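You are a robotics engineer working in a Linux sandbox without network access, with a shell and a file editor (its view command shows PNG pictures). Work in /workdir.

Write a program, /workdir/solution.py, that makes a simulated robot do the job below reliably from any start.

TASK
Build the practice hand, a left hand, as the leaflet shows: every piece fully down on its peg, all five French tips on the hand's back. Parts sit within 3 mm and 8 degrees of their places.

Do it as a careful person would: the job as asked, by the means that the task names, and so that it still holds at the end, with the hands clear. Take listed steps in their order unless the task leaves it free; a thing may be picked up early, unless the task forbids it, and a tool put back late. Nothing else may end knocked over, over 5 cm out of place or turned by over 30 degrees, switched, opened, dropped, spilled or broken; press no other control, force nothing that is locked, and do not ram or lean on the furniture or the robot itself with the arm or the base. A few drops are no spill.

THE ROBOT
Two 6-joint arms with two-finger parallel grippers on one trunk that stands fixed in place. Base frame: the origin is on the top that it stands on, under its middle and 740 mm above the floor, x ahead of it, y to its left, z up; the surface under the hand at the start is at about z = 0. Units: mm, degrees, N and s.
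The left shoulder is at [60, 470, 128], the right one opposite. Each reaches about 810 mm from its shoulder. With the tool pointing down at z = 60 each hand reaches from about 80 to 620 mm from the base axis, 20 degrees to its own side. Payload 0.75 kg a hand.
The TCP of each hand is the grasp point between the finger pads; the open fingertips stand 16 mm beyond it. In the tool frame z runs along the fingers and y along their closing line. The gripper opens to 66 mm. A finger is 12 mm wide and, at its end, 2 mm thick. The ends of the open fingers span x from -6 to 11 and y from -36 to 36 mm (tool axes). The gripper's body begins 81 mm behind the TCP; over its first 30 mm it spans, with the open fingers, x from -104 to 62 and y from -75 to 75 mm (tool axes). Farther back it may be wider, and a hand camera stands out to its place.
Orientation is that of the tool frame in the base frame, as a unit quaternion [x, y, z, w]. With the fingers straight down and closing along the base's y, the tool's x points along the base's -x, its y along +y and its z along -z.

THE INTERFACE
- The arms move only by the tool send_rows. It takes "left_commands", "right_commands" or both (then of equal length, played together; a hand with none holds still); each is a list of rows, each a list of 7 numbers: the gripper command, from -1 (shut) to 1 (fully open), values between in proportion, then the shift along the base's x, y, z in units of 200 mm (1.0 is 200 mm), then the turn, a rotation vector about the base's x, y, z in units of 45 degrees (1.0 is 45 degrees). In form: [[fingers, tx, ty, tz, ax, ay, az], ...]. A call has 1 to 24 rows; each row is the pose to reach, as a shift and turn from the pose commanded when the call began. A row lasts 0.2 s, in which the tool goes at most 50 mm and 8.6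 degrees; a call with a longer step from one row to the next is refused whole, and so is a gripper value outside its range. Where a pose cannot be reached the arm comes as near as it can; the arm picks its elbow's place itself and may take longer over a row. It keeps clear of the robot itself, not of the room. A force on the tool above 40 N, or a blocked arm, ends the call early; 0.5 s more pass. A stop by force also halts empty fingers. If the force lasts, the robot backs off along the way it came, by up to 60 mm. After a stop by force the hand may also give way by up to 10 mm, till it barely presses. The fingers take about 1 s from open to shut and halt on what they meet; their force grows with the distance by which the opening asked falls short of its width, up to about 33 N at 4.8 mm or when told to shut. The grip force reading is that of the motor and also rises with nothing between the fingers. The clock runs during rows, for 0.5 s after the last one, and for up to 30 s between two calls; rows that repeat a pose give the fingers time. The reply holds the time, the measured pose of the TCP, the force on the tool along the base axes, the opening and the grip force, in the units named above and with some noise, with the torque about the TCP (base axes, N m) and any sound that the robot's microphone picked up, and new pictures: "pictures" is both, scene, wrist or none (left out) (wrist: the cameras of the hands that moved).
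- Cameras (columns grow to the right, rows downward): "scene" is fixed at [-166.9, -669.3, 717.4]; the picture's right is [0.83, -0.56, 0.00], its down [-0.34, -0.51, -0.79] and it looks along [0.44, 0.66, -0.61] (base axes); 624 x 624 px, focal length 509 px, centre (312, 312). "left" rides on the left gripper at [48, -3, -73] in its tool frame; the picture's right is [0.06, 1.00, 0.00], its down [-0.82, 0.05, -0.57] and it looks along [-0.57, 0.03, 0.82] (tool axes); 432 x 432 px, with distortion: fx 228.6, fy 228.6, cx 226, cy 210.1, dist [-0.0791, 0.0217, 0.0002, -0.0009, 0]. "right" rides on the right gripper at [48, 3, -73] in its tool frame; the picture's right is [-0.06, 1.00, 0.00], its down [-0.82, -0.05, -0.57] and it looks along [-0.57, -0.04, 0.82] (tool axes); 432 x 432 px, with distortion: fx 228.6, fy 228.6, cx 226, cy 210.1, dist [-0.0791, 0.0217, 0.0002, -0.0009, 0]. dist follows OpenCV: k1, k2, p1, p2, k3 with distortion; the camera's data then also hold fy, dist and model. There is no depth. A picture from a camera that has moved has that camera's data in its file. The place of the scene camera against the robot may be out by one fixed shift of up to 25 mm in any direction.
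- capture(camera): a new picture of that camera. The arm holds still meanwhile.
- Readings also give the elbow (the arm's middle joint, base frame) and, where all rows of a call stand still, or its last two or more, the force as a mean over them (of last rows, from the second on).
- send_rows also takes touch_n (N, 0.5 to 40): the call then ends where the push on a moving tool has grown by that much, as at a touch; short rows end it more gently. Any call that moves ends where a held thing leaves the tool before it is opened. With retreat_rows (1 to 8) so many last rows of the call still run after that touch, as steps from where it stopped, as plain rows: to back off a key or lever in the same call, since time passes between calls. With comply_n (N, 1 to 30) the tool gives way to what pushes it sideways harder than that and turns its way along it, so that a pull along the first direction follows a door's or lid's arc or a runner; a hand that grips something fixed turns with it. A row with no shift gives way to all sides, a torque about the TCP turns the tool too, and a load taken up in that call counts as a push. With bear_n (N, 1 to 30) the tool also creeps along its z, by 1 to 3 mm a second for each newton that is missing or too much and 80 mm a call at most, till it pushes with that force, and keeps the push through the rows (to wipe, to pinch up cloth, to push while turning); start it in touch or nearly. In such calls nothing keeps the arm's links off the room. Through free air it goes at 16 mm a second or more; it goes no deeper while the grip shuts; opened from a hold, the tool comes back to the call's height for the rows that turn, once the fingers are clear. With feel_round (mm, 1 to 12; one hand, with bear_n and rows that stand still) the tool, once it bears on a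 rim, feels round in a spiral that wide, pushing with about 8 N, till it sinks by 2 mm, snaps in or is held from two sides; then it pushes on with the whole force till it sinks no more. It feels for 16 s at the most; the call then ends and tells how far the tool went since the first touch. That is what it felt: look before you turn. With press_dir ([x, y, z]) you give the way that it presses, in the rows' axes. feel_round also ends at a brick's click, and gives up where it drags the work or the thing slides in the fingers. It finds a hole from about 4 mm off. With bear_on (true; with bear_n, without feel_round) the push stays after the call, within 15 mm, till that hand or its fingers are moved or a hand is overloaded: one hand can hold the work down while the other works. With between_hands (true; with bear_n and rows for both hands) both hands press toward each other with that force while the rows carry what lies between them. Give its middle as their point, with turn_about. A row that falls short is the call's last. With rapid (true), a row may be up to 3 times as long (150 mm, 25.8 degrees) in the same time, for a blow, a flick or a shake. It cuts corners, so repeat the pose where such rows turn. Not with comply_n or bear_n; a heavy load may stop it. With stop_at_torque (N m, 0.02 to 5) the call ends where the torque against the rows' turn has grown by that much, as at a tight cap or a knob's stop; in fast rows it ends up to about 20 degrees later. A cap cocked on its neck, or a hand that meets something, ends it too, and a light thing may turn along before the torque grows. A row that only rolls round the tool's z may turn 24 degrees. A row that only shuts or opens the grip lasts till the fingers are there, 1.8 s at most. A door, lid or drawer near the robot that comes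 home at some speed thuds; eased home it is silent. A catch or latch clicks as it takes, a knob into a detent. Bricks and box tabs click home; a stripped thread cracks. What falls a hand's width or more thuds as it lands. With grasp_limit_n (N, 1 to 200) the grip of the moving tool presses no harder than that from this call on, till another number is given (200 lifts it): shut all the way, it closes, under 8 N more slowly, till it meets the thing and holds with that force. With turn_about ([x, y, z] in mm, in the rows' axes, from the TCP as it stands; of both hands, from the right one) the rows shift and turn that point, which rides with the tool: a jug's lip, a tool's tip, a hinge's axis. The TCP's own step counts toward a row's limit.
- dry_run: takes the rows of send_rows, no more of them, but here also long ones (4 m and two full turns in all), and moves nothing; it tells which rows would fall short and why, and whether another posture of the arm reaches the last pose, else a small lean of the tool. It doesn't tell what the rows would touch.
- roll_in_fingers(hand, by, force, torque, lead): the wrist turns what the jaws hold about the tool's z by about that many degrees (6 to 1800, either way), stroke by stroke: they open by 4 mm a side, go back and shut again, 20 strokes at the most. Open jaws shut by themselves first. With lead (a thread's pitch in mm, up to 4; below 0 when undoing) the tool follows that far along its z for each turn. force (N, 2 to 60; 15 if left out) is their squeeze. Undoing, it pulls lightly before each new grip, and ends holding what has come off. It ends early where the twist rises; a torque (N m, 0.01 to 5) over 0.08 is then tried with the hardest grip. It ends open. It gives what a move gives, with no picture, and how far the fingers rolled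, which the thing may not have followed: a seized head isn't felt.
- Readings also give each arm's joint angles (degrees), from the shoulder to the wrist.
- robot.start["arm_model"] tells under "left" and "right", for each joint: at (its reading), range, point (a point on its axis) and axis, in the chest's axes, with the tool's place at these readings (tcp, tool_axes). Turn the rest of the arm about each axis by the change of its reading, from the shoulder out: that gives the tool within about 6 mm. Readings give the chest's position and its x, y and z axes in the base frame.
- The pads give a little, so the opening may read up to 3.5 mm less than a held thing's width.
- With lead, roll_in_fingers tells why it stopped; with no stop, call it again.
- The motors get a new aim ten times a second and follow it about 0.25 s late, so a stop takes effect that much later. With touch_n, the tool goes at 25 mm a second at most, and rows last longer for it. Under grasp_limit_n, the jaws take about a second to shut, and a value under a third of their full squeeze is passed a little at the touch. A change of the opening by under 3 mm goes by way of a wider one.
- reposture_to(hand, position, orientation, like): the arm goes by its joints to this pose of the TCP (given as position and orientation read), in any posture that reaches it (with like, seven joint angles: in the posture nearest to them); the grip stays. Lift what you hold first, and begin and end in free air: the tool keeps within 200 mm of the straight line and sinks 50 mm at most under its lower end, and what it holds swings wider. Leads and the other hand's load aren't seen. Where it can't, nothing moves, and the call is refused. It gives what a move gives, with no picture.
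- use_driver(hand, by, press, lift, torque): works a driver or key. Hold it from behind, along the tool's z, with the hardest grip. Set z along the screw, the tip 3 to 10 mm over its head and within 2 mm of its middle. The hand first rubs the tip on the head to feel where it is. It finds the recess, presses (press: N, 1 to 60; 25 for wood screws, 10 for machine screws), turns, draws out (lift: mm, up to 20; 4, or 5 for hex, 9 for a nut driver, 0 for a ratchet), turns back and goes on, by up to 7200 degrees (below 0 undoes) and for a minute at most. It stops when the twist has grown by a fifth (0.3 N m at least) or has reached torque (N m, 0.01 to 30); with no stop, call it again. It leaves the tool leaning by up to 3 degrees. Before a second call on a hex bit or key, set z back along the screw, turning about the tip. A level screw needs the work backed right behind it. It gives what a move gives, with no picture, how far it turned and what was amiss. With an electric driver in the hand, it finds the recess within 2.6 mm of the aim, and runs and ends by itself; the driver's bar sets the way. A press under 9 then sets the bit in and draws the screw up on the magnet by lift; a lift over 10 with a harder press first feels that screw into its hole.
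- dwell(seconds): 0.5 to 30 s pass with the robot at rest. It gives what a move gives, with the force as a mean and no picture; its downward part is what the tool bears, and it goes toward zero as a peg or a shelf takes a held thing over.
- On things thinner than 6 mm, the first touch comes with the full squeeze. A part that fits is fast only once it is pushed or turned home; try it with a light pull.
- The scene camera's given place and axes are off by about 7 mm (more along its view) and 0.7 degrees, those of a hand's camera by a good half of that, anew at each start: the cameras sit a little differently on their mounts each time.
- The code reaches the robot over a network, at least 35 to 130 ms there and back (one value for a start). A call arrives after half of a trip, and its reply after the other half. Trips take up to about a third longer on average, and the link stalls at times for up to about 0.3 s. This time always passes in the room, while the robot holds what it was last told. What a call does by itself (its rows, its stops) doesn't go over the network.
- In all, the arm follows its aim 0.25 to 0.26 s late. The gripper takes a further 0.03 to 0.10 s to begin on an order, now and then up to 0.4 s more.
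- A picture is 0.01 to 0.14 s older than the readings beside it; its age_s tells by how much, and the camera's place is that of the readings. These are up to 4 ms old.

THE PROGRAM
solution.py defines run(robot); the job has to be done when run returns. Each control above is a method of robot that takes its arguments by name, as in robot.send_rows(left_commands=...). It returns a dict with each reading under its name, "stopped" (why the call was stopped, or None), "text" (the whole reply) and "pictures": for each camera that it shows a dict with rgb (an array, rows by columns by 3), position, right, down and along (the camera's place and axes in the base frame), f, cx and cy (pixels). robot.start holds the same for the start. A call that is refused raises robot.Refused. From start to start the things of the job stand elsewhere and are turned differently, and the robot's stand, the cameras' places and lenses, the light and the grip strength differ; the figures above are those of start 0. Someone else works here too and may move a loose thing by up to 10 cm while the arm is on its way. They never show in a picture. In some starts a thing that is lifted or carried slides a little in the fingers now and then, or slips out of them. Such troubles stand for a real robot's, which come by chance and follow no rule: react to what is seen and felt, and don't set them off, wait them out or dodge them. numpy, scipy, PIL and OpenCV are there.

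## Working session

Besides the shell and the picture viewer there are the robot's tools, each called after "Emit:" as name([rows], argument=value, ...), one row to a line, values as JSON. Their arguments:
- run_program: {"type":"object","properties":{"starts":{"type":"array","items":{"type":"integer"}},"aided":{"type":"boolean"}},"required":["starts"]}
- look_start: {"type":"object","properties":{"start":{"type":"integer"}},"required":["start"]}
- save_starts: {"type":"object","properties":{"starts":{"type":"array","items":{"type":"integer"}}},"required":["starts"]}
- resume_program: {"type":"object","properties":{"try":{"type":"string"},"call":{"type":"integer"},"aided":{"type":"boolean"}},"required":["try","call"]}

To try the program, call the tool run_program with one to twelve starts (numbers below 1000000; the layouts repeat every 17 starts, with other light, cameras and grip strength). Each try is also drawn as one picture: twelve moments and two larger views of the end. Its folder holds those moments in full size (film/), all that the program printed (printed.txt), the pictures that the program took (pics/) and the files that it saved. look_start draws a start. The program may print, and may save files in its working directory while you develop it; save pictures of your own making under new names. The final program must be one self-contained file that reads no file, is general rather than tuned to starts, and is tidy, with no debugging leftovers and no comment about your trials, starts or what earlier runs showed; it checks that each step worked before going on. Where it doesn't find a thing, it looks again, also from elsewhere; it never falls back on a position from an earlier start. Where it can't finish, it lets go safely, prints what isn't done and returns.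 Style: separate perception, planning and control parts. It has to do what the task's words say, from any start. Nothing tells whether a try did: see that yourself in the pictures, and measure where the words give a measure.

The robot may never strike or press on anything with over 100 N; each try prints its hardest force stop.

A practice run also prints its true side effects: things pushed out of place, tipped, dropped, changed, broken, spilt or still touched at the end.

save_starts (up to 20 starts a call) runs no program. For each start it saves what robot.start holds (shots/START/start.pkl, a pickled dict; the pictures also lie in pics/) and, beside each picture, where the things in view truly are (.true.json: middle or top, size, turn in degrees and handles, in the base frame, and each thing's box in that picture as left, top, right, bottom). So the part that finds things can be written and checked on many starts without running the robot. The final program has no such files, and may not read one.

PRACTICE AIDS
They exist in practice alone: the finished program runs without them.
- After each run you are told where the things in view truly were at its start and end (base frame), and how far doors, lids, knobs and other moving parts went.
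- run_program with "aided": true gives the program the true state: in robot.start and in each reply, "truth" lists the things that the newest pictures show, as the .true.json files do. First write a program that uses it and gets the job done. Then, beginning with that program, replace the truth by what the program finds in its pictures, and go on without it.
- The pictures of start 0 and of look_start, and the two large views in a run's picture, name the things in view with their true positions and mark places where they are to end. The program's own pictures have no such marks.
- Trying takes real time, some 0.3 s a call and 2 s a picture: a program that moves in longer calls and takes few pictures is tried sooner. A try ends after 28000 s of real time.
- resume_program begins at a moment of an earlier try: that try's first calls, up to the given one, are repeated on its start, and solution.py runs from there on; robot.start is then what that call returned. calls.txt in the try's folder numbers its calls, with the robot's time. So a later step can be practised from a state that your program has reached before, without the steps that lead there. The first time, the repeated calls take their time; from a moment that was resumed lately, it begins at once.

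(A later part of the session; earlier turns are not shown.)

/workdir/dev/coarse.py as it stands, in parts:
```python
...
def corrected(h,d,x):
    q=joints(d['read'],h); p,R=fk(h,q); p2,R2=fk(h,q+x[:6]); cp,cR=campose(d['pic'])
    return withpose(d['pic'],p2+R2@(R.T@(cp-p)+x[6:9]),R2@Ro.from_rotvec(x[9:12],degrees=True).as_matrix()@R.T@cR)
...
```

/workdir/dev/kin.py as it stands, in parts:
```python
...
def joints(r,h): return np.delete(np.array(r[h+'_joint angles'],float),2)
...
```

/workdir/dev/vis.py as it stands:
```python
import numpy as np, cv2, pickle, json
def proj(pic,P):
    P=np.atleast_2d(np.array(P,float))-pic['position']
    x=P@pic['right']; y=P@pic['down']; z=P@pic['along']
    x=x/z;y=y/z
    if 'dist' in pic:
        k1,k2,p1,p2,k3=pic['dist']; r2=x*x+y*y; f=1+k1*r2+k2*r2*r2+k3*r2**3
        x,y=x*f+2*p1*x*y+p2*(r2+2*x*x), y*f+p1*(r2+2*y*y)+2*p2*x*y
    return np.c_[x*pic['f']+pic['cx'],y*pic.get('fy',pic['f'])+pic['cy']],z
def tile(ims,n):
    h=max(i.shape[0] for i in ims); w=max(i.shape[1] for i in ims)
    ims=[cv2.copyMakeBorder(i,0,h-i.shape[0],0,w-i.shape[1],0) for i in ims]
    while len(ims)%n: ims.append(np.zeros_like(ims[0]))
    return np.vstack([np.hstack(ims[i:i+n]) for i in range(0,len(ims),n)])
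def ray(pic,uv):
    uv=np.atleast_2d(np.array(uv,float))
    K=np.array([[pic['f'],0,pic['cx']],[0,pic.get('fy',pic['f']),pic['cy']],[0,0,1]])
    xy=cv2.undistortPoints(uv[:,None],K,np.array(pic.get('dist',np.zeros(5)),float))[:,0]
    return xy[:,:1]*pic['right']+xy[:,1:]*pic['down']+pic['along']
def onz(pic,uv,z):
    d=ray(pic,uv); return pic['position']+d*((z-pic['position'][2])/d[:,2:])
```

View /workdir/pics/a.png

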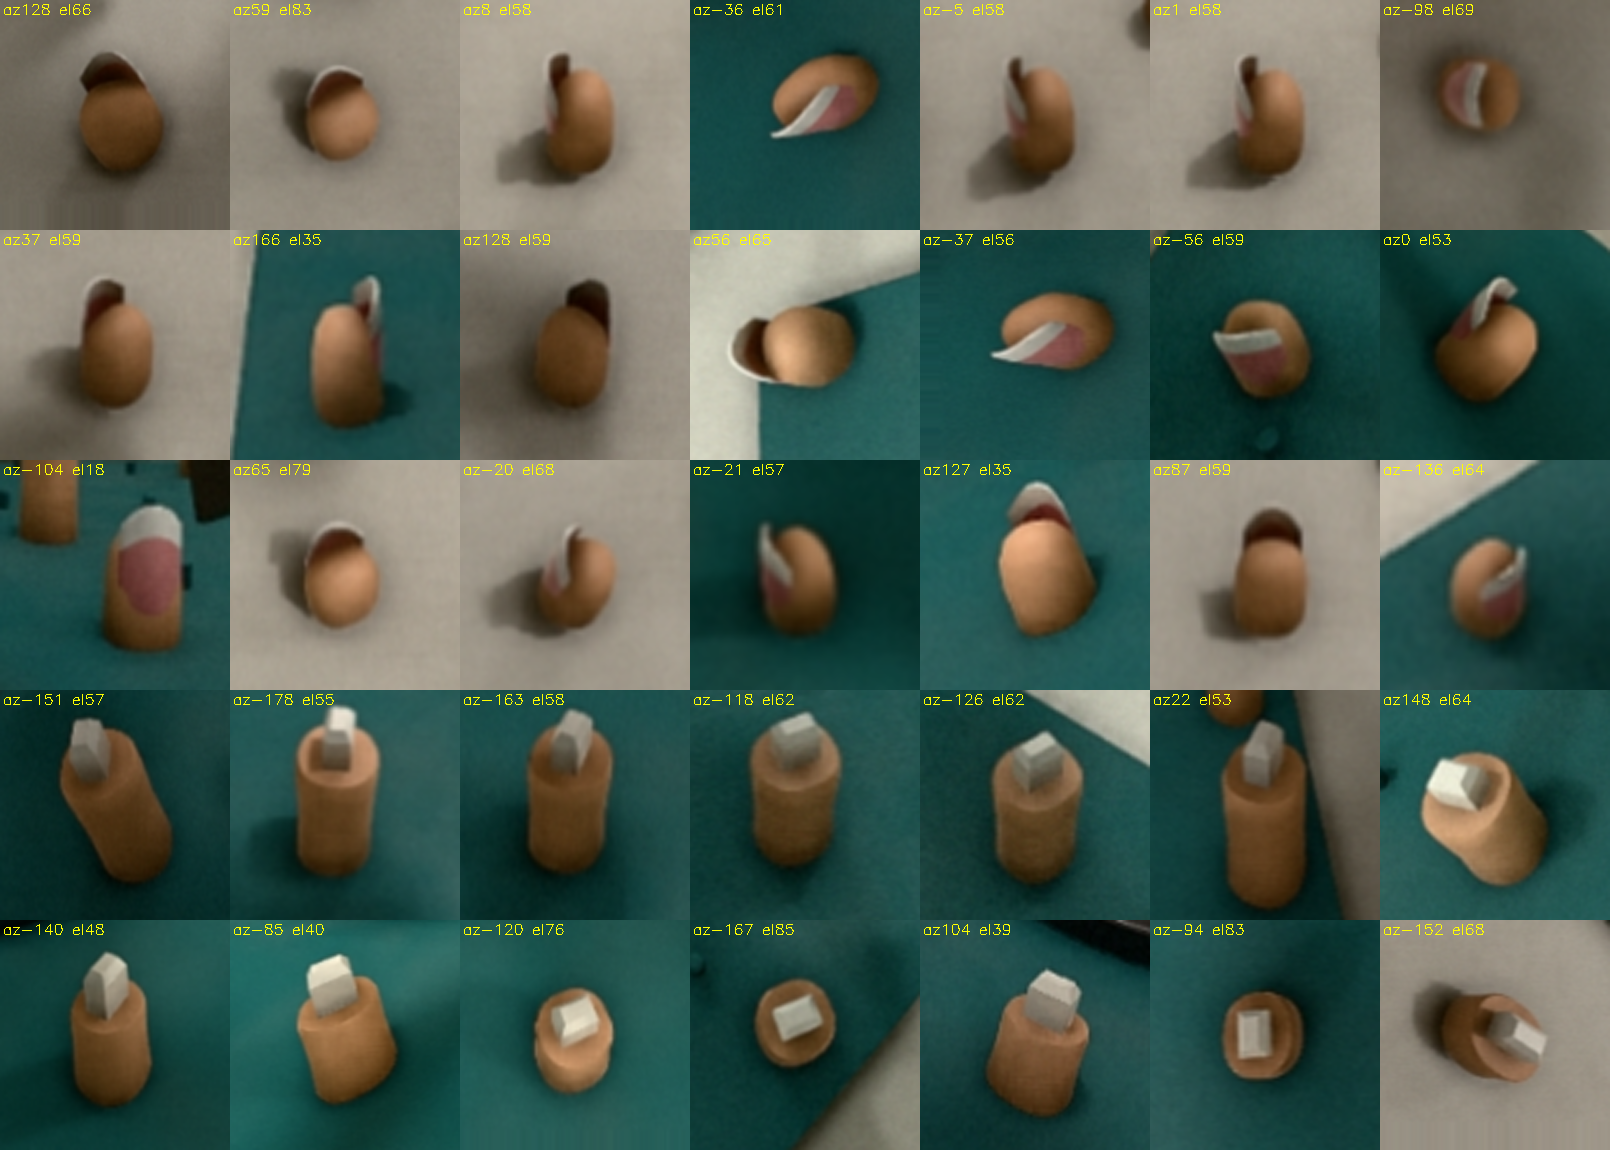

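```bash
mkdir -p /workdir/src; cd /workdir/src; cat > a_geometry.py <<'EOF'
"""Builds the practice hand: wrist, cuff, palm, finger joints and tips, each pushed down on its peg.

Parts of this file: geometry, models, perception, planning, control, the job.
Lengths are in mm and angles in radians, unless a name says otherwise. A pose is a 4 x 4 matrix.
"""
import itertools

import cv2
import numpy as np
from scipy.optimize import least_squares
from scipy.spatial import ConvexHull
from scipy.spatial.transform import Rotation

# ======================================================================================== geometry

DEG = np.pi / 180
HANDS = ("left", "right")
SIDE = {"left": -1, "right": 1}


def shift(x=0.0, y=0.0, z=0.0):
    pose = np.eye(4)
    pose[:3, 3] = x, y, z
    return pose


def turn(axis, angle):
    pose = np.eye(4)
    i, j = (axis + 1) % 3, (axis + 2) % 3
    pose[i, i] = pose[j, j] = np.cos(angle)
    pose[j, i] = np.sin(angle)
    pose[i, j] = -pose[j, i]
    return pose


def make_pose(rotation, position):
    pose = np.eye(4)
    pose[:3, :3], pose[:3, 3] = rotation, position
    return pose


def inverse(pose):
    return make_pose(pose[:3, :3].T, -pose[:3, :3].T @ pose[:3, 3])


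def carry(pose, points):
    return np.asarray(points, float) @ pose[:3, :3].T + pose[:3, 3]


def nudge(twist):
    """The pose of a small shift and rotation vector."""
    return make_pose(cv2.Rodrigues(np.array(twist[3:], float))[0], twist[:3])


def twist_of(pose):
    return np.r_[pose[:3, 3], Rotation.from_matrix(pose[:3, :3]).as_rotvec()]


def adjoint(pose):
    """Takes a twist in the pose's own axes to the outer frame."""
    rotation, (x, y, z) = pose[:3, :3], pose[:3, 3]
    matrix = np.zeros((6, 6))
    matrix[:3, :3] = matrix[3:, 3:] = rotation
    matrix[:3, 3:] = np.array([[0, -z, y], [z, 0, -x], [-y, x, 0]]) @ rotation
    return matrix


def gap_between(a, b):
    """Distance and angle between two poses."""
    twist = twist_of(inverse(a) @ b)
    return np.linalg.norm(twist[:3]), np.linalg.norm(twist[3:])


def blend(a, b, share):
    twist = twist_of(inverse(a) @ b)
    return a @ nudge(twist * share)


def unit(vector):
    return np.asarray(vector, float) / max(np.linalg.norm(vector), 1e-9)


def wrap(angle, period=2 * np.pi):
    return (angle + period / 2) % period - period / 2


def yaw_of(pose):
    return np.arctan2(pose[1, 0], pose[0, 0])


def lean_of(pose):
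    return np.arccos(np.clip(pose[2, 2], -1, 1))


SHOULDER = {hand: np.array([60.0, -470.0 * SIDE[hand], 128.0]) for hand in HANDS}
UPPER_ARM, FOREARM, HAND_LENGTH = (59.55, 0.0, 300.0), 300.0, 199.7
JOINT_AXES = (2, 1, 1, 2, 1, 2)


def joint_frames(hand, joints):
    """The frame behind each joint, and that of the tool."""
    links = (SHOULDER[hand], (0, 0, 0), UPPER_ARM, (0, 0, FOREARM), (0, 0, 0), (0, 0, 0))
    pose, frames = np.eye(4), []
    for link, axis, angle in zip(links, JOINT_AXES, joints):
        pose = pose @ shift(*link) @ turn(axis, angle * (SIDE[hand] if axis == 2 else 1))
        frames.append(pose)
    return frames + [pose @ shift(z=HAND_LENGTH)]


def tool_pose(hand, joints):
    return joint_frames(hand, joints)[-1]


def joint_twists(hand, frames):
    """Column by column, the twist (base frame) that each joint gives."""
    columns = []
    for frame, axis in zip(frames, JOINT_AXES):
        direction = frame[:3, axis] * (SIDE[hand] if axis == 2 else 1)
        x, y, z = frame[:3, 3]
        a, b, c = direction
        columns.append((y * c - z * b, z * a - x * c, x * b - y * a, a, b, c))
    return np.array(columns).T


def joints_for(hand, pose):
    """Joint angles (elbow up, wrist bent down) that give a tool pose, or None out of reach."""
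    wrist = pose[:3, 3] - pose[:3, 2] * HAND_LENGTH - SHOULDER[hand]
    upper, crook = np.hypot(UPPER_ARM[0], UPPER_ARM[2]), np.arctan2(UPPER_ARM[0], UPPER_ARM[2])
    cosine = (wrist @ wrist - upper ** 2 - FOREARM ** 2) / (2 * upper * FOREARM)
    if abs(cosine) > 1:
        return None
    bend, swing = np.arccos(cosine), np.arctan2(wrist[1], wrist[0])
    raised = np.arctan2(np.hypot(wrist[0], wrist[1]), wrist[2])
    raised -= np.arctan2(FOREARM * np.sin(bend), upper + FOREARM * np.cos(bend))
    rest = (turn(2, swing) @ turn(1, raised + bend))[:3, :3].T @ pose[:3, :3]
    side = SIDE[hand]
    return np.array([side * swing, raised - crook, bend + crook, side * np.arctan2(rest[1, 2], rest[0, 2]),
                     np.arccos(np.clip(rest[2, 2], -1, 1)), side * np.arctan2(rest[2, 1], -rest[2, 0])])


EOF
cat > /workdir/dev/edges.py <<'EOF'
import sys; sys.path.insert(0,'/workdir/src')
from a_geometry import *
SKIN, WHITE, PINK, GOLD, DARK, TEAL, GREY, PRINT, JAW = range(9)

class Solid:
    def __init__(self, points, stuff, traced=True):
        self.points, self.stuff, self.traced = np.array(points, float), stuff, traced
        self.planes = np.unique(ConvexHull(self.points).equations.round(4), axis=0).astype(np.float32)
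        self.middle = (self.points.min(0) + self.points.max(0)) / 2
        self.radius = np.linalg.norm(self.points - self.middle, axis=1).max()
    def entry(self, eye, rays):
        """How far along each ray (in ray lengths) it enters; inf where it misses."""
        slope = self.planes[:, :3] @ rays.T.astype(np.float32)
        height = (self.planes[:, :3] @ eye.astype(np.float32) + self.planes[:, 3])[:, None]
        with np.errstate(divide="ignore", invalid="ignore"):
            reach = -height / slope
        near = np.where(slope < 0, reach, 0).max(0)
        far = np.where(slope >= 0, reach, np.inf).min(0)
        return np.where(near < far, near, np.inf)

class Picture:
    def __init__(self, shot, balance):
        self.rgb = cv2.GaussianBlur(shot["rgb"].astype(np.float32) * np.float32(balance), (0, 0), 0.5)
        self.focal = np.array([shot["f"], shot.get("fy", shot["f"])])
        self.centre = np.array([shot["cx"], shot["cy"]])
        self.dist = np.array(shot.get("dist", np.zeros(5)), float)
        self.size = self.rgb.shape[0]
    def pixels(self, xy):
        k1, k2, p1, p2, k3 = self.dist
        x, y = xy[..., 0], xy[..., 1]
        r2 = x * x + y * y
        gain = 1 + r2 * (k1 + r2 * (k2 + r2 * k3))
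        bent = np.stack([x * gain + 2 * p1 * x * y + p2 * (r2 + 2 * x * x),
                         y * gain + p1 * (r2 + 2 * y * y) + 2 * p2 * x * y], -1)
        return bent * self.focal + self.centre
    def colours(self, xy):
        uv = self.pixels(xy).astype(np.float32)
        return cv2.remap(self.rgb, uv[..., 0], uv[..., 1], cv2.INTER_LINEAR, borderMode=cv2.BORDER_REPLICATE)

def first_hits(placed, rays):
    """placed: list of (solid, pose in camera). Depth and stuff of what each ray meets first."""
    depth, stuff = np.full(len(rays), np.inf), np.full(len(rays), GREY)
    ways = rays / np.linalg.norm(rays, axis=1, keepdims=True)
    for solid, pose in placed:
        middle = pose[:3, :3] @ solid.middle + pose[:3, 3]
        room = middle @ middle - solid.radius ** 2
        near = np.flatnonzero(ways @ middle > np.sqrt(room)) if room > 0 else np.arange(len(rays))
        if len(near):
            entry = solid.entry(-pose[:3, :3].T @ pose[:3, 3], rays[near] @ pose[:3, :3])
            first = entry < depth[near]
            depth[near[first]], stuff[near[first]] = entry[first], solid.stuff
    return depth, stuff

def outline(solid, pose, step):
    seen = carry(pose, solid.points)
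    if seen[:, 2].min() < 12: return None
    xy = seen[:, :2] / seen[:, 2:]
    if (xy.min(0) > 1.1).any() or (xy.max(0) < -1.1).any(): return None
    ring = cv2.convexHull(np.float32(xy * 100), returnPoints=False)[:, 0]
    after = np.roll(ring, -1)
    sides = xy[after] - xy[ring]
    lengths = np.linalg.norm(sides, axis=1) + 1e-12
    ends = np.cumsum(lengths)
    count = int(np.clip(ends[-1] / step, 12, 140))
    along = (np.arange(count) + 0.5) * ends[-1] / count
    k = np.searchsorted(ends, along)
    share = 1 - (ends[k] - along) / lengths[k]
    za, zb = seen[ring[k], 2], seen[after[k], 2]
    share = share * za / (share * za + (1 - share) * zb)
    normals = np.c_[sides[k, 1], -sides[k, 0]] / lengths[k, None]
    return ring[k], after[k], share, normals

def soft(value, level, width):
    return 1 / (1 + np.exp(np.clip((level - value) / width, -30, 30)))

def likeness(rgb):
    r, g, b = rgb[..., 0], rgb[..., 1], rgb[..., 2]
    red, yellow, light = (r - g) / (r + g + 20), (g - b) / (g + b + 20), (r + g + b) / 3
    warm = soft(red + yellow, 0.15, 0.02)
    teal = soft(-red, 0.09, 0.02)
    gold = soft(yellow - 1.6 * red, 0.08, 0.025) * warm
    pink = soft(0.35 * red - yellow, 0.0, 0.012) * soft(red, 0.09, 0.015)
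    plain = (1 - warm) * (1 - teal) * (1 - pink)
    bright = soft(light, 55, 6)
    skin = warm * (1 - gold) * (1 - pink)
    return np.stack([skin, plain * bright, pink, gold, plain * soft(-light, -105, 10), teal, plain * bright, plain * bright, plain * (1 - bright)], -1)

def edge_channels():
    table = np.zeros((9, 9, 4), np.float32)
    for stuffs, others, mix, step in (
            ((SKIN,), (WHITE, TEAL, GREY, PRINT, DARK), (1, 0, -1), 45),
            ((GOLD,), (WHITE, TEAL, GREY, PRINT, DARK), (.5, .5, -1), 45),
            ((GOLD,), (SKIN,), (-.5, 1.5, -1), 40),
            ((SKIN,), (PINK,), (-.3, 1.3, -1), 18),
            ((PINK,), (WHITE, TEAL, GREY), (1, -1, 0), 30),
            ((WHITE,), (TEAL, DARK), (1, 0, 0), 60),
            ((TEAL,), (DARK,), (-1, .5, .5), 22),
            ((GREY,), (TEAL, DARK), (1, 0, 0), 70)):
        for a, b in itertools.product(stuffs, others):
            table[a, b] = (*mix, step)
            table[b, a] = (*np.negative(mix), step)
    return table
CHANNELS = edge_channels()

def find_edges(picture, xy, normals, inner, outer, reach):
    """Offset (in units of xy) along each normal at which the picture shows the edge, and its weight."""
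    px = 1 / picture.focal[0]
    steps = np.arange(-int(2 * reach) - 6, int(2 * reach) + 7) * 0.5
    strips = picture.colours(xy[:, None] + normals[:, None] * (steps * px)[:, None])
    channel = CHANNELS[inner, outer]
    level = np.einsum("nkc,nc->nk", strips, channel[:, :3]) / channel[:, 3:]
    fall = level[:, 4:-8] - level[:, 8:-4]
    like = likeness(strips)
    own = np.take_along_axis(like, inner[:, None, None], 2)[..., 0]
    other = np.take_along_axis(like, outer[:, None, None], 2)[..., 0]
    other = np.where(((inner == SKIN) | (inner == GOLD))[:, None] & (outer != PINK)[:, None], 1 - own, other + 0.5 * (1 - own) * (inner == WHITE)[:, None] * like[..., TEAL])
    fits = np.maximum(own[:, 1:-11], own[:, 3:-9]) * np.maximum(other[:, 9:-3], other[:, 11:-1])
    at = steps[6:-6]
    peak = np.zeros(fall.shape, bool)
    peak[:, 1:-1] = (fall[:, 1:-1] >= fall[:, :-2]) & (fall[:, 1:-1] > fall[:, 2:])
    quality = np.clip(fall / 0.45, 0, 1) * fits * peak
    best = np.argmax(quality * np.exp(-0.7 * (at / reach) ** 2), 1)
    rows = np.arange(len(xy))
    best = np.clip(best, 1, len(at) - 2)
    a, b, c = fall[rows, best - 1], fall[rows, best], fall[rows, best + 1]
    fine = np.clip(0.5 * (a - c) / np.minimum(a - 2 * b + c, -1e-6), -1, 1)
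    return (at[best] + 0.5 * fine) * px, quality[rows, best]

def trace(picture, bodies, traced, reach, step=2.5):
    """bodies: list of (solids, pose in camera). Returns for each traced index dict of samples."""
    px = 1 / picture.focal[0]
    placed = [(s, pose) for solids, pose in bodies for s in solids]
    rows = []
    for n in traced:
        solids, pose = bodies[n]
        for m, s in enumerate(solids):
            o = outline(s, pose, step * px) if s.traced else None
            if o is not None:
                a, b, share, normals = o
                local = s.points[a] + share[:, None] * (s.points[b] - s.points[a])
                rows.append(np.c_[carry(pose, local), normals, local, np.tile([n, m, s.stuff], (len(a), 1)), a, b, share])
    if not rows: return None
    rows = np.vstack(rows)
    xy = rows[:, :2] / rows[:, 2:3]
    uv = picture.pixels(xy)
    keep = (abs(xy).max(1) < 1.2) & (uv.min(1) > 4) & (uv.max(1) < picture.size - 5)
    rows, xy = rows[keep], xy[keep]
    if not len(rows): return None
    normals, n = rows[:, 3:5], len(rows)
    rays = np.c_[np.vstack([xy, xy - 1.5 * px * normals, xy + 1.5 * px * normals]), np.ones(3 * n)]
    depth, stuff = first_hits(placed, rays)
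    inner, outer = rows[:, 10].astype(int), stuff[2 * n:]
    keep = (depth[:n] > rows[:, 2] - 1.0) & (stuff[n:2 * n] == inner) & (CHANNELS[inner, outer, 3] > 0) & (depth[2 * n:] > rows[:, 2] - 6)
    if not keep.any(): return None
    rows, xy, normals, inner, outer = rows[keep], xy[keep], normals[keep], inner[keep], outer[keep]
    offset, weight = find_edges(picture, xy, normals, inner, outer, reach)
    return dict(local=rows[:, 5:8], body=rows[:, 8].astype(int), solid=rows[:, 9].astype(int), a=rows[:, 11].astype(int), b=rows[:, 12].astype(int), share=rows[:, 13],
                normal=normals, goal=xy + normals * offset[:, None], xy=xy, weight=weight, inner=inner, outer=outer, off=offset / px)
EOF
cat > /workdir/dev/shapes.py <<'EOF'
from edges import *
def oval(a,b,z,x=0,y=0,power=2.,n=28):
    t=(np.arange(n))*2*np.pi/n; c,s=np.cos(t),np.sin(t)
    return np.c_[x+a*np.sign(c)*abs(c)**(2/power),y+b*np.sign(s)*abs(s)**(2/power),np.full(n,z)]
def peg(w,d,h,c,ch):
    return np.array([[sx*(w/2-k),sy*(d/2-k),z] for k,z in((0,0),(0,h-ch),(c,h)) for sx in(-1,1) for sy in(-1,1)])
def box(x,y,z): return np.array(list(itertools.product(x,y,z)),float)
P0={
'long':dict(h=38.,a=[9.2,9.2,8.8,8.5],b=[8.7,8.7,8.3,8.],pw=2.2,peg=[9,6,9,1.2,2.]),
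'short':dict(h=23.,a=[8.7,8.7,8.4,8.2],b=[8.2,8.2,7.9,7.7],pw=2.2,peg=[9,6,9,1.2,2.]),
'thumb':dict(h=30.,a=[11.3,11.3,11,10.5],b=[10.3,10.3,10,9.5],pw=2.2,peg=[11,7,10,1.2,2.]),
'wrist':dict(h=46.,a=[28,27,26,25.],b=[21,20,18.5,17.],pw=2.2,peg=[24,14,16,1.5,3.]),
'base':dict(r=58.,h=12.,peg=[24,14,16,1.5,3.]),
'cuff':dict(a=34.,b=26.5,t=3.5,h=12.,pw=2.2),
'tip':dict(h=25.,a=[8.2,8.2,7.8,6.3,4,1.],b=[7.7,7.7,7.2,5.6,3.5,1.],y=[0.,0,0,0,0],pw=2.2,nw=[3,5.7,6,5.8,3.],nz=[9.,14,24,28,31],ny=[7.8,7.8,7.5,7.3,7.1],nk=.07),
'thumbtip':dict(h=30.,a=[10.5,10.5,10,8,5,1.],b=[9.5,9.5,9,7,4.4,1.],y=[0.,0,0,0,0],pw=2.2,nw=[4,7.3,7.6,7.4,4.],nz=[11.,17,28,33,36],ny=[9.7,9.7,9.4,9.2,9],nk=.055),
'palm':dict(a=[25,31,39,41.,38],b=[17,17,15.5,13.,9.],x=[0.,0,0,0],pw=2.4,
  kx=[-32.,-11,11,32],kz=[80.,88,90,87],ka=[-8.,-3,2,7],kr=[9.3,8.8,11,11.],peg=[9,6,9,1.2,2.],
  tx=57.,tz=46.,ta=35.,tr=[11,10,14,13.,12,11,7,7],tpeg=[11,7,10,1.2,2.]),
'mat':dict(w=310.,l=670.),
}
def socket(x,z,a): return shift(x,0,z)@turn(1,a*DEG)
def shape(k,p):
    if k in('long','short','thumb','wrist'):
        h=p['h']; return [(np.vstack([oval(a,b,z*h,power=p['pw']) for a,b,z in zip(p['a'],p['b'],(0,.25,.65,1))]),SKIN),(peg(*p['peg'])+[0,0,h],WHITE)]
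    if k=='base': return [(np.vstack([oval(p['r'],p['r'],z,n=48) for z in(0,p['h'])]),DARK),(peg(*p['peg'])+[0,0,p['h']],WHITE)]
    if k=='cuff':
        R=np.array([oval(p['a']-t,p['b']-t,z,power=p['pw'],n=32) for t in(0,p['t']) for z in(0,p['h'])])
        return [(R[:,[i,(i+1)%32]].reshape(-1,3),GOLD) for i in range(32)]
    if k in('tip','thumbtip'):
        h=p['h']; body=np.vstack([oval(a,b,z*h,y=y,power=p['pw']) for a,b,z,y in zip(p['a'],p['b'],(0,.35,.62,.82,.94,1),[0,*p['y']])])
        def nail(rows,us): return np.array([[u*p['nw'][i],-p['ny'][i]+p['nk']*(u*p['nw'][i])**2+t,p['nz'][i]] for i in rows for u in us for t in(0,.8)])
        return [(body,SKIN),(nail((0,1,2),(-1,-.5,0,.5,1)),PINK),(nail((2,3,4),(-1,-.5,0)),WHITE),(nail((2,3,4),(0,.5,1)),WHITE)]
    if k=='palm':
        out=[(np.vstack([oval(a,b,z,x=x,power=p['pw'],n=36) for a,b,z,x in zip(p['a'],p['b'],(0,18,45,66,78),[0,*p['x']])]),SKIN)]
        r=p['kr']
        for x,z,a in zip(p['kx'],p['kz'],p['ka']):
            T=socket(x,z,a); out+=[(carry(T,np.vstack([oval(r[0],r[1],0,power=2.2),oval(r[2],r[3],-14,power=2.2)])),SKIN),(carry(T,peg(*p['peg'])),WHITE)]
        T=socket(p['tx'],p['tz'],p['ta']); r=p['tr']
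        out+=[(carry(T,np.vstack([oval(r[2*i],r[2*i+1],z,power=2.2) for i,z in enumerate((0,-20,-35,-45))])),SKIN),(carry(T,peg(*p['tpeg'])),WHITE)]
        return out
    if k=='mat':
        xs=np.linspace(-.5,.5,5)*p['w']; ys=np.linspace(-.5,.5,9)*p['l']
        return [(box(xs[i:i+2],ys[j:j+2],(0,6)),TEAL) for i in range(4) for j in range(8)]
def jaws(w):
    out=[]
    for s in(-1,1):
        out.append(Solid(np.vstack([box((-7,9),(s*(w/2-.7),s*(w/2+4)),(17,)),box((-22,24),(s*(w/2+1.5),s*(w/2+48)),(-75,)),box((-16,27),(s*(w/2+3),s*(w/2+48)),(-38,))]),JAW,False))
    return out
NAMES={'long finger joint':'long','short finger joint':'short','fingertip':'tip','thumb joint':'thumb','thumb tip':'thumbtip','wrist piece':'wrist','palm piece':'palm','gold cuff':'cuff'}
def draw(pic,S,scale=3,box=None):
    im=cv2.resize(np.clip(pic.rgb[...,::-1],0,255).astype(np.uint8),None,fx=scale,fy=scale,interpolation=cv2.INTER_CUBIC)
    if S is not None:
        for a,b,w in zip((pic.pixels(S['xy'])+.5)*scale-.5,(pic.pixels(S['goal'])+.5)*scale-.5,S['weight']):
            if w>.25: cv2.line(im,tuple(a.round().astype(int)),tuple(b.round().astype(int)),(0,0,255))
            cv2.circle(im,tuple(a.round().astype(int)),1,(0,255,0) if w>.25 else (255,0,0),-1)
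    return im
EOF
cd /workdir/dev; cat > t1.py <<'EOF'
from shapes import *
import coarse,pickle,vis,time
C=pickle.load(open('coarse.pkl','rb'))
D=pickle.load(open('../runs/005_start6/log.pkl','rb'))['pics']
M={k:[Solid(*s) for s in shape(k,P0[k])] for k in P0}
ims=[]
for i in (30,29,49,1):
    d=D[i]; p=coarse.corrected('right',d,C[6,'right'][0]); Tc=make_pose(np.c_[p['right'],p['down'],p['along']],p['position'])
    pic=Picture(d['pic'],C[6,'right'][1]); B=[]
    for t in d['truth']:
        k=NAMES[t['name']]; B.append((M[k],inverse(Tc)@shift(*t['centre'][:2],t['foot_top_z'][0])@turn(2,t['yaw']*DEG)@shift(-12 if k=='palm' else 0)))
    B.append((M['base'],inverse(Tc)@shift(330,-18,6)@turn(2,-90*DEG)));B.append((M['mat'],inverse(Tc)@shift(270,-18,0)))
    n=len(B); x=C[6,'right'][0]
    B.append((jaws(66),inverse(Tc)@tool_pose('right',np.radians(coarse.joints(d['read'],'right')+x[:6]))))
    t=time.time(); S=trace(pic,B,range(n),5); print(time.time()-t,len(S['xy']))
    ims.append(draw(pic,S)[:750,300:1050])
cv2.imwrite('../pics/a.png',vis.tile(ims,2))
EOF
python3 t1.py
```

```text
0.01870250701904297 606
0.0173037052154541 623
0.03061079978942871 917
0.016289234161376953 648
```

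View /workdir/pics/a.png

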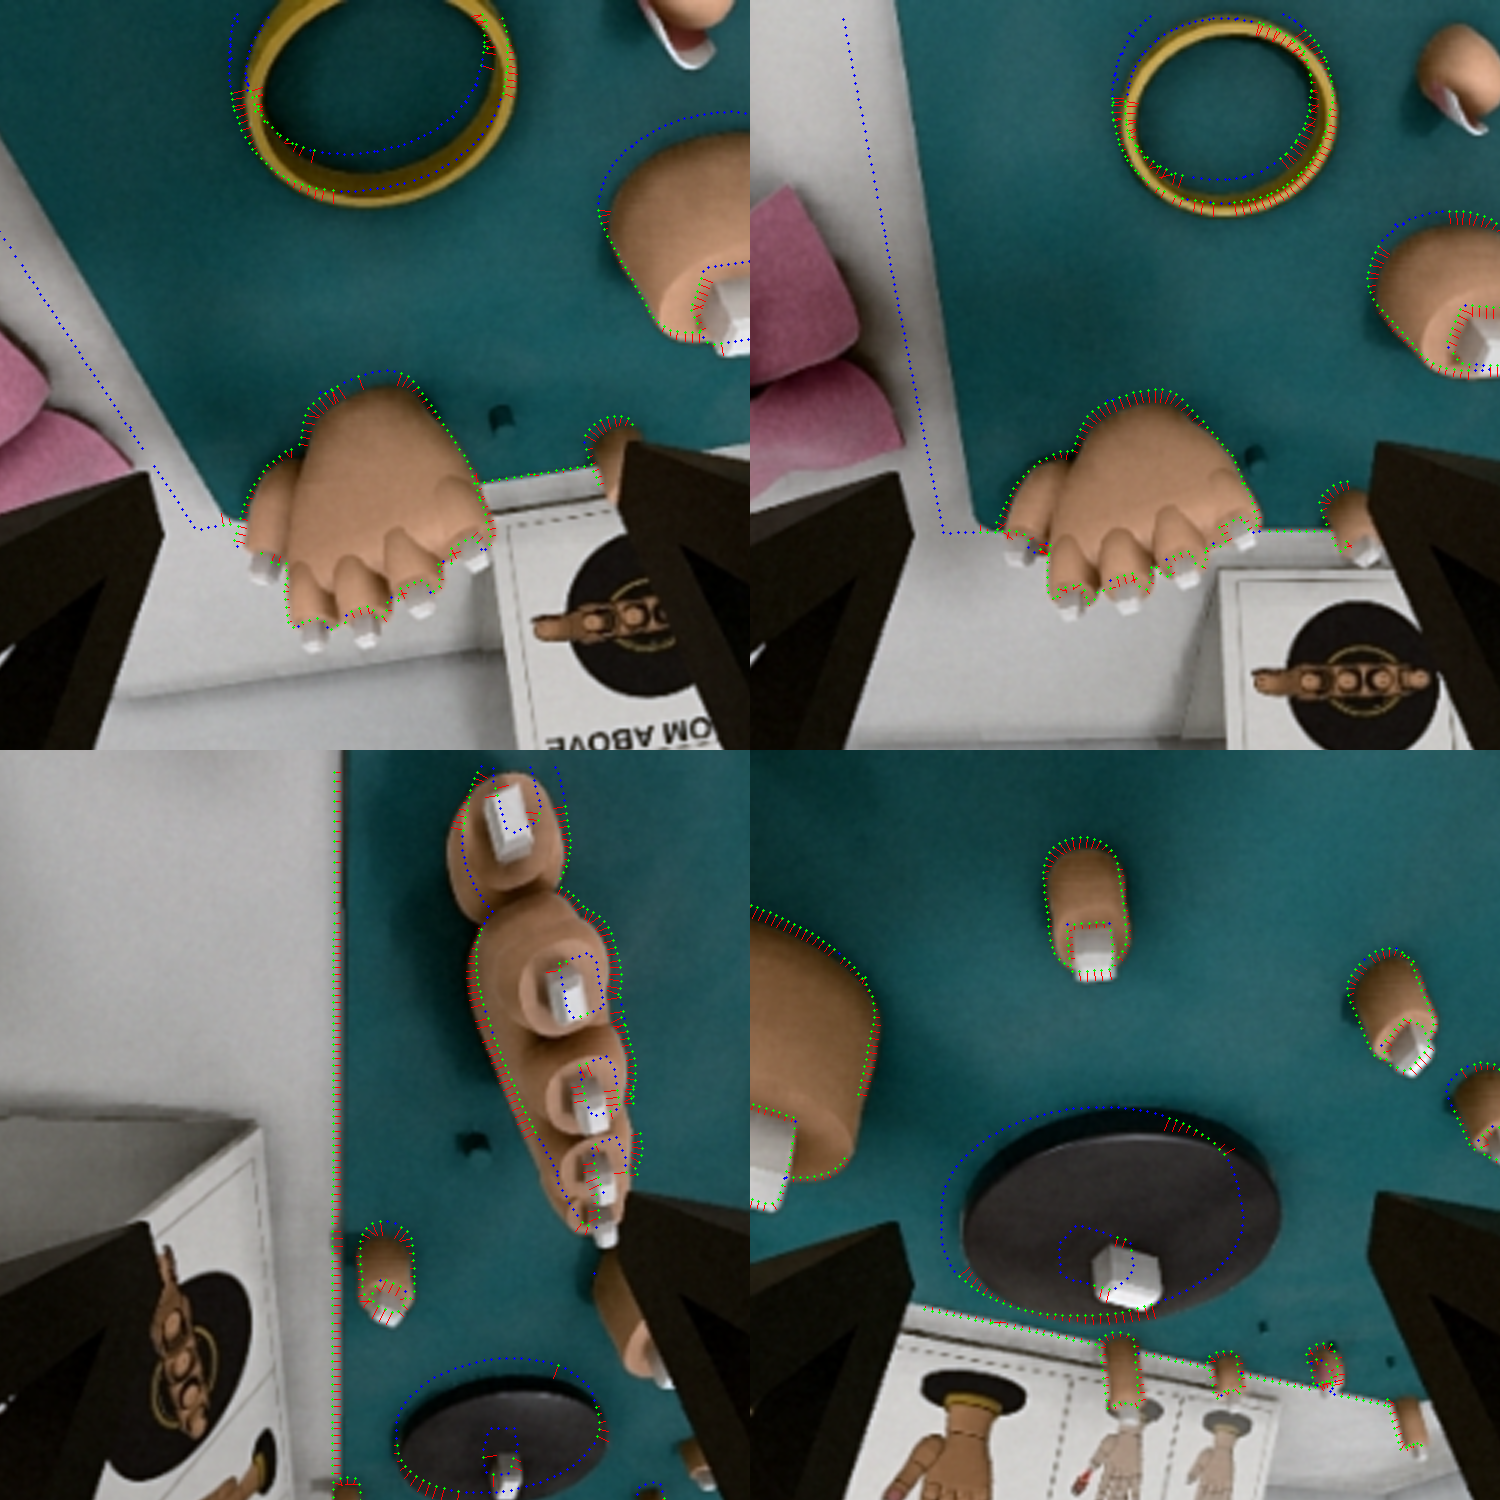

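```bash
cd /workdir/dev; cat > ba.py <<'EOF'
from shapes import *
import shapes, coarse,pickle,vis,time,copy,os,sys
C=pickle.load(open('coarse.pkl','rb'))
def flat(p): return np.concatenate([np.atleast_1d(v).astype(float) for v in p.values()])
def unflat(p,x):
    o={};i=0
    for k,v in p.items():
        n=np.size(v); o[k]=x[i:i+n].tolist() if np.ndim(v) else float(x[i]); i+=n
    return o
SETS={6:('../runs/005_start6',(330,-11),(228,-160,0)),2:('../runs/005_start2',(370,58),None),15:('../runs/005_start15',(314,74),None)}
def load():
    views=[];bodies={}
    for s,(f,base,_) in SETS.items():
        D=pickle.load(open(f+'/log.pkl','rb'))['pics']
        bodies[s,'base']=dict(k='base',x=np.array([*base,-90*DEG]),z=6,sg=np.array([10,10,.3]))
        bodies[s,'mat']=dict(k='mat',x=np.array([base[0]-60,base[1],0.]),z=0,sg=np.array([20,20,.1]))
        for i,d in enumerate(D):
            h=d['cam']
            if h=='scene' or d['read'][h+'_gripper_width']<62: continue
            p=coarse.corrected(h,d,C[s,h][0]); Tc=make_pose(np.c_[p['right'],p['down'],p['along']],p['position'])
            Tt=tool_pose(h,np.radians(coarse.joints(d['read'],h)+C[s,h][0][:6])); keys=[(s,'base'),(s,'mat')]
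            for t in d['truth']:
                k=NAMES[t['name']]; key=(s,k,*t['centre'][:2]); keys.append(key)
                T=shift(*t['centre'][:2])@turn(2,t['yaw']*DEG)@shift(-12 if k=='palm' else 0)
                bodies.setdefault(key,dict(k=k,x=np.array([T[0,3],T[1,3],t['yaw']*DEG]),z=t['foot_top_z'][0],sg=np.array([.4,.4,.4*DEG])*([8,8,1] if k=='palm' else [2,2,1] if 'tip' in k else 1)))
            views.append(dict(s=s,h=h,i=i,T=Tc,T0=Tc,jaw=inverse(Tc)@Tt,keys=keys,read=d['read'],shot={a:b for a,b in d['pic'].items()}))
    for b in bodies.values(): b['x0']=b['x'].copy()
    return views,bodies
def bpose(b): return shift(b['x'][0],b['x'][1],b['z'])@turn(2,b['x'][2])
def model(P): return {k:[Solid(*s) for s in shape(k,P[k])] for k in P}
JAWS=jaws(66)
def tr(v,bodies,M,reach):
    pic=Picture(v['shot'],C[v['s'],v['h']][1]); Ti=inverse(v['T'])
    B=[(M[bodies[k]['k']],Ti@bpose(bodies[k])) for k in v['keys']]+[(JAWS,v['jaw'])]
    return pic,B,trace(pic,B,range(len(B)-1),reach)
def step(views,bodies,P,bias,reach,free_shape,scale):
    M=model(P); ib={k:6*len(views)+3*i for i,k in enumerate(bodies)}; n=6*len(views)+3*len(bodies); ip={}; dV={}
    for k in P:
        x=flat(P[k]); ip[k]=n; n+=len(x); S0=shape(k,P[k]); dV[k]=[np.zeros((len(s[0]),3,len(x))) for s in S0]
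        for j in range(len(x)):
            y=x.copy(); y[j]+=1e-4
            for m,(a,b) in enumerate(zip(shape(k,unflat(P[k],y)),S0)): dV[k][m][:,:,j]=(a[0]-b[0])/1e-4
    ie={k:n+i for i,k in enumerate(bias)}; n+=len(bias)
    H=np.zeros((n,n)); g=np.zeros(n); E={}
    for iv,v in enumerate(views):
        pic,B,S=tr(v,bodies,M,reach)
        sg=np.array([6,6,6,.03,.03,.03]); sl=slice(6*iv,6*iv+6); H[sl,sl]+=np.diag(sg**-2.); g[sl]+=twist_of(inverse(v['T'])@v['T0'])/sg**2
        v['n']=0
        if S is None: continue
        Hv=np.zeros((6,6)); ee=[]
        for j in np.unique(S['body']):
            m=(S['body']==j)&(S['weight']>.2); key=v['keys'][j]; k=bodies[key]['k']; T=B[j][1]
            if m.sum()<5: continue
            X=carry(T,S['local'][m]); N=S['normal'][m]; xy=S['xy'][m]
            G=np.c_[N,-(N*xy).sum(1)]/X[:,2:]*228.6
            sk=(S['inner'][m]==SKIN)*1.-(S['outer'][m]==SKIN)
            r=S['off'][m]-bias[v['s'],v['h']]*sk; Gl=G@T[:3,:3]; Rb=bpose(bodies[key])[:3,:3]
            Jv=-np.c_[G,np.cross(X,G)]; Jb=np.c_[(Gl@Rb.T)[:,:2],np.cross(S['local'][m],Gl)[:,2]]
            Jp=np.zeros((m.sum(),len(flat(P[k]))))
            for q in np.unique(S['solid'][m]):
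                u=S['solid'][m]==q; a,b,sh=S['a'][m][u],S['b'][m][u],S['share'][m][u][:,None,None]
                Jp[u]=np.einsum('nc,ncp->np',Gl[u],dV[k][q][a]*(1-sh)+dV[k][q][b]*sh)
            J=np.c_[Jv,Jb,Jp,sk]; idx=np.r_[6*iv+np.arange(6),ib[key]+np.arange(3),ip[k]+np.arange(Jp.shape[1]),ie[v['s'],v['h']]]
            w=S['weight'][m]/(1+(r/scale)**2)/(1.0+scale)**2*(.3 if k in('mat','cuff') else 1)*np.clip(160/X[:,2],0,1)
            H[np.ix_(idx,idx)]+=J.T@(J*w[:,None]); g[idx]+=J.T@(r*w); E.setdefault(k,[]).append(r); Hv+=Jv.T@(Jv*w[:,None]); ee.append(r)
        v['H']=Hv; v['n']=sum(map(len,ee)); v['e']=np.median(abs(np.concatenate(ee))) if ee else 9
    for k,b in bodies.items():
        sl=slice(ib[k],ib[k]+3); H[sl,sl]+=np.diag(b['sg']**-2.); g[sl]+=(b['x0']-b['x'])/b['sg']**2
    for k in P:
        sg=flat({a:np.full(np.shape(b),{'pw':.3,'nk':.03,'w':20,'l':20,'ka':4,'ta':4}.get(a,2.)) for a,b in P[k].items()}); idx=ip[k]+np.arange(len(sg))
        H[idx,idx]+=(4 if free_shape or k=='mat' else 1e6)/sg**2; g[idx]+=(flat(P0[k])-flat(P[k]))/sg**2
    for k in bias: H[ie[k],ie[k]]+=100 if free_shape else 1e8; g[ie[k]]-=bias[k]*100
    d=np.linalg.solve(H,g)
    for iv,v in enumerate(views): v['T']=v['T']@nudge(d[6*iv:6*iv+6])
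    for k,b in bodies.items(): b['x']=b['x']+d[ib[k]:ib[k]+3]
    for k in P: x=flat(P[k]); P[k]=unflat(P[k],x+d[ip[k]:ip[k]+len(x)])
    for k in bias: bias[k]+=d[ie[k]]
    print(reach,{k:round(float(np.median(abs(np.concatenate(e)))),2) for k,e in E.items()},flush=True)
def show(P):
    for k in P: print(k,{a:np.round(b,3 if a=='nk' else 2).tolist() for a,b in P[k].items()})
if __name__=='__main__':
    views,bodies=load(); P=copy.deepcopy(P0); bias={k:0. for k in C}
    for reach,fs,sc in [(12,0,5),(12,0,4),(10,0,3),(8,0,2),(6,1,2),(5,1,1.5),(4,1,1),(4,1,1),(3,1,.7),(3,1,.5),(3,1,.5),(2,1,.4),(2,1,.4)]: step(views,bodies,P,bias,reach,fs,sc)
    show(P); print(bias); print({k:(b['x']*[1,1,1/DEG]).round(1).tolist() for k,b in bodies.items() if k[1] in('base','mat','palm')})
    pickle.dump((views,bodies,P,bias),open('ba.pkl','wb'))
EOF
export OMP_NUM_THREADS=1 OPENBLAS_NUM_THREADS=1; time python3 ba.py
```

```text
Traceback (most recent call last):
  File "/workdir/dev/ba.py", line 82, in <module>
    views,bodies=load(); P=copy.deepcopy(P0); bias={k:0. for k in C}
                 ~~~~^^
  File "/workdir/dev/ba.py", line 23, in load
    k=NAMES[t['name']]; key=(s,k,*t['centre'][:2]); keys.append(key)
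      ~~~~~^^^^^^^^^^^
KeyError: 'teal work board'

real	0m0.559s
user	0m0.355s
sys	0m0.167s
```

```bash
cd /workdir/dev; python3 -c "
import pickle,collections
for s in (6,2,15):
    D=pickle.load(open(f'../runs/005_start{s}/log.pkl','rb'))['pics']
    seen=collections.Counter()
    for d in D:
        for t in d['truth']:
            if t['name'] not in('long finger joint','short finger joint','fingertip'): seen[str(t)]+=1
    for k,v in seen.items(): 
        if not any(x in k for x in ('wrist','palm','cuff','thumb joint')): print(s,v,k)
    print([len(d['truth']) for d in D][:20])
"
```

```text
[16, 16, 16, 16, 16, 16, 16, 16, 16, 16, 16, 16, 16, 16, 16, 16, 16, 16, 16, 16]
2 1 {'name': 'pink towel', 'centre': [362.0, -429.0, 27.0], 'corners': [[282.0, -516.0, 6.0], [352.0, -536.0, 12.0], [418.0, -316.0, 3.0], [310.0, -337.0, 3.0]], 'top_z': 73.0, 'own_corners': [[310.0, -337.0, 3.0], [399.0, -432.0, 3.0], [282.0, -516.0, 6.0], [418.0, -316.0, 3.0]], 'lies_open': 0.21}
2 3 {'name': 'teal work board', 'centre': [315.0, 40.0, 9.0], 'size': [660.0, 310.0, 18.0], 'yaw': -90.0, 'tilt': 0, 'foot_top_z': [0.0, 18.0]}
2 1 {'name': 'hand stand', 'centre': [375.0, 40.0, 24.0], 'size': [124.0, 124.0, 36.0], 'yaw': -90.0, 'tilt': 0, 'foot_top_z': [6.0, 42.0]}
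[16, 16, 16, 16, 16, 16, 16, 16, 16, 16, 16, 16, 16, 16, 16, 16, 16, 16, 16, 16]
[16, 16, 16, 16, 16, 16, 16, 16, 16, 16, 16, 16, 16, 16, 16, 16, 16, 16, 16, 16]
```

```bash
cd /workdir/dev; sed -i "s/k=NAMES\[t\['name'\]\]; key/if t['name'] not in NAMES: continue\n                k=NAMES[t['name']]; key/; s/(370,58)/(375,40)/" ba.py; sed -i "s/'base':dict(r=58.,h=12.,peg=\[24,14,16,1.5,3.\])/'base':dict(r=62.,h=16.,peg=[24,14,20,1.5,3.])/; s/l=670\./l=660./" shapes.py
export OMP_NUM_THREADS=1 OPENBLAS_NUM_THREADS=1; time python3 ba.py
```

```text
12 {'base': 2.6, 'mat': 1.8, 'wrist': 1.4, 'short': 1.05, 'long': 0.97, 'tip': 1.12, 'thumb': 1.35, 'cuff': 1.54, 'palm': 2.01}
12 {'base': 1.55, 'mat': 0.41, 'wrist': 0.65, 'short': 0.42, 'long': 0.43, 'tip': 0.53, 'thumb': 0.48, 'cuff': 0.62, 'palm': 0.99}
10 {'base': 1.5, 'mat': 0.42, 'wrist': 0.62, 'short': 0.39, 'long': 0.4, 'tip': 0.51, 'thumb': 0.44, 'cuff': 0.59, 'palm': 0.91}
8 {'base': 1.39, 'mat': 0.39, 'wrist': 0.61, 'short': 0.38, 'long': 0.39, 'tip': 0.5, 'thumb': 0.43, 'cuff': 0.58, 'palm': 0.89}
6 {'base': 1.24, 'mat': 0.36, 'wrist': 0.6, 'short': 0.37, 'long': 0.38, 'tip': 0.49, 'thumb': 0.42, 'cuff': 0.56, 'palm': 0.86}
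5 {'base': 0.54, 'mat': 0.26, 'wrist': 0.28, 'short': 0.25, 'long': 0.26, 'tip': 0.29, 'thumb': 0.28, 'cuff': 0.3, 'palm': 0.37}
4 {'base': 0.34, 'mat': 0.23, 'wrist': 0.25, 'short': 0.24, 'long': 0.25, 'tip': 0.27, 'thumb': 0.24, 'cuff': 0.28, 'palm': 0.29}
4 {'base': 0.26, 'mat': 0.22, 'wrist': 0.24, 'short': 0.23, 'long': 0.24, 'tip': 0.26, 'thumb': 0.23, 'cuff': 0.28, 'palm': 0.27}
3 {'base': 0.23, 'mat': 0.21, 'wrist': 0.24, 'short': 0.23, 'long': 0.24, 'tip': 0.26, 'cuff': 0.28, 'palm': 0.27, 'thumb': 0.22}
3 {'base': 0.2, 'mat': 0.2, 'wrist': 0.24, 'short': 0.22, 'long': 0.24, 'tip': 0.25, 'cuff': 0.27, 'palm': 0.26, 'thumb': 0.22}
3 {'base': 0.19, 'mat': 0.19, 'wrist': 0.23, 'short': 0.22, 'long': 0.24, 'tip': 0.25, 'cuff': 0.27, 'palm': 0.26, 'thumb': 0.22}
2 {'base': 0.17, 'mat': 0.18, 'wrist': 0.23, 'short': 0.21, 'long': 0.23, 'tip': 0.25, 'cuff': 0.26, 'palm': 0.26, 'thumb': 0.21}
2 {'base': 0.16, 'mat': 0.18, 'wrist': 0.23, 'short': 0.21, 'long': 0.23, 'tip': 0.24, 'cuff': 0.26, 'palm': 0.26, 'thumb': 0.21}
long {'h': 35.77, 'a': [9.31, 9.15, 8.8, 8.9], 'b': [8.89, 8.82, 8.3, 8.56], 'pw': 2.32, 'peg': [8.32, 5.62, 11.32, 1.16, 2.36]}
short {'h': 20.91, 'a': [8.69, 8.8, 8.4, 8.31], 'b': [8.23, 8.45, 7.9, 7.81], 'pw': 2.27, 'peg': [8.42, 5.65, 11.22, 1.35, 2.55]}
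thumb {'h': 27.69, 'a': [11.42, 11.17, 11.0, 10.99], 'b': [10.43, 10.33, 10.0, 9.78], 'pw': 2.24, 'peg': [11.24, 7.23, 12.08, 1.2, 2.57]}
wrist {'h': 43.57, 'a': [28.05, 27.0, 26.25, 24.77], 'b': [20.83, 20.0, 19.51, 17.24], 'pw': 2.29, 'peg': [22.12, 12.09, 18.2, 1.23, 2.6]}
base {'r': 61.72, 'h': 11.74, 'peg': [22.26, 11.94, 23.94, 1.03, 2.45]}
cuff {'a': 33.59, 'b': 26.44, 't': 3.01, 'h': 12.11, 'pw': 2.0}
tip {'h': 25.24, 'a': [8.07, 8.49, 8.07, 6.92, 5.04, 0.92], 'b': [7.65, 7.55, 7.07, 5.59, 4.35, 1.03], 'y': [0.03, -0.06, -0.03, -0.37, -0.38], 'pw': 2.31, 'nw': [3.07, 6.58, 6.93, 6.02, 2.58], 'nz': [8.43, 14.37, 23.66, 27.43, 31.09], 'ny': [8.05, 8.53, 8.53, 8.15, 8.23], 'nk': 0.074}
thumbtip {'h': 30.0, 'a': [10.5, 10.5, 10.0, 8.0, 5.0, 1.0], 'b': [9.5, 9.5, 9.0, 7.0, 4.4, 1.0], 'y': [0.0, 0.0, 0.0, 0.0, 0.0], 'pw': 2.2, 'nw': [4.0, 7.3, 7.6, 7.4, 4.0], 'nz': [11.0, 17.0, 28.0, 33.0, 36.0], 'ny': [9.7, 9.7, 9.4, 9.2, 9.0], 'nk': 0.055}
palm {'a': [21.99, 31.52, 40.94, 42.71, 37.99], 'b': [17.08, 16.61, 14.91, 12.51, 6.79], 'x': [-0.1, 0.2, -0.54, 0.02], 'pw': 2.96, 'kx': [-34.36, -11.85, 10.63, 33.06], 'kz': [73.92, 83.88, 87.8, 82.74], 'ka': [-9.55, -2.62, 1.78, 7.6], 'kr': [9.31, 8.9, 10.61, 12.74], 'peg': [8.37, 5.75, 10.82, 1.17, 2.54], 'tx': 54.16, 'tz': 43.88, 'ta': 26.81, 'tr': [11.21, 10.41, 14.85, 14.54, 11.96, 13.63, 5.56, 5.37], 'tpeg': [11.1, 7.38, 11.6, 1.04, 2.57]}
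mat {'w': 308.84, 'l': 659.41}
{(6, 'left'): np.float64(-0.04884631901655155), (6, 'right'): np.float64(-0.03142524207468684), (2, 'left'): np.float64(-0.006461453633209413), (2, 'right'): np.float64(0.011640596725345582), (15, 'left'): np.float64(-0.046585894043726477), (15, 'right'): np.float64(0.04241920684231202)}
{(6, 'base'): [325.1, -9.9, -90.2], (6, 'mat'): [264.9, -9.9, 0.0], (6, 'palm', 366.0, -270.0): [362.1, -260.9, -66.0], (2, 'base'): [375.2, 40.0, -90.1], (2, 'mat'): [314.8, 40.0, 0.0], (2, 'palm', 408.0, -188.0): [400.1, -182.1, -38.3], (15, 'base'): [312.8, 70.2, -88.3], (15, 'mat'): [215.1, 55.0, -0.0], (15, 'palm', 320.0, -165.0): [320.1, -155.2, -90.0]}
real	1m15.510s
user	1m15.114s
sys	0m0.347s
```

```bash
cd /workdir/dev; cat > t2.py <<'EOF'
from ba import *
views,bodies,P,bias=pickle.load(open('ba.pkl','rb')); M=model(P)
want=sys.argv[1].split(','); N=int(sys.argv[2]); ims=[]
for kind in want:
    c=[]
    for v in views:
        if v['h']!='right' and v['s']==6 or v['n']<100 or v['s']==15 and kind!='palm': continue
        for k in v['keys']:
            if bodies[k]['k']==kind:
                X=(inverse(v['T'])@bpose(bodies[k])@shift(z={'palm':50,'wrist':30,'long':23}.get(kind,16)))[:3,3]
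                if X[2]>50 and abs(X[:2]/X[2]).max()<.75 and (X[1]/X[2]<-.3 or abs(X[0]/X[2])<.2): c.append((np.linalg.norm(X)*(1+.8*abs((v['T'][:3,:3]@unit(X))[2])),v,X))
    for _,v,X in sorted(c,key=lambda x:x[0])[:N]:
        pic,B,S=tr(v,bodies,M,2.5); r={'palm':66,'wrist':45,'long':28}.get(kind,21)*228/X[2]; sc=200/r
        im=draw(pic,S,sc); uv=(pic.pixels(X[:2]/X[2])+.5)*sc
        ims.append(cv2.getRectSubPix(im,(400,400),tuple(uv))[::-1,::-1])
cv2.imwrite('../pics/a.png',vis.tile(ims,4))
EOF
python3 t2.py long,tip,palm 4
```

```text
(no output)
```

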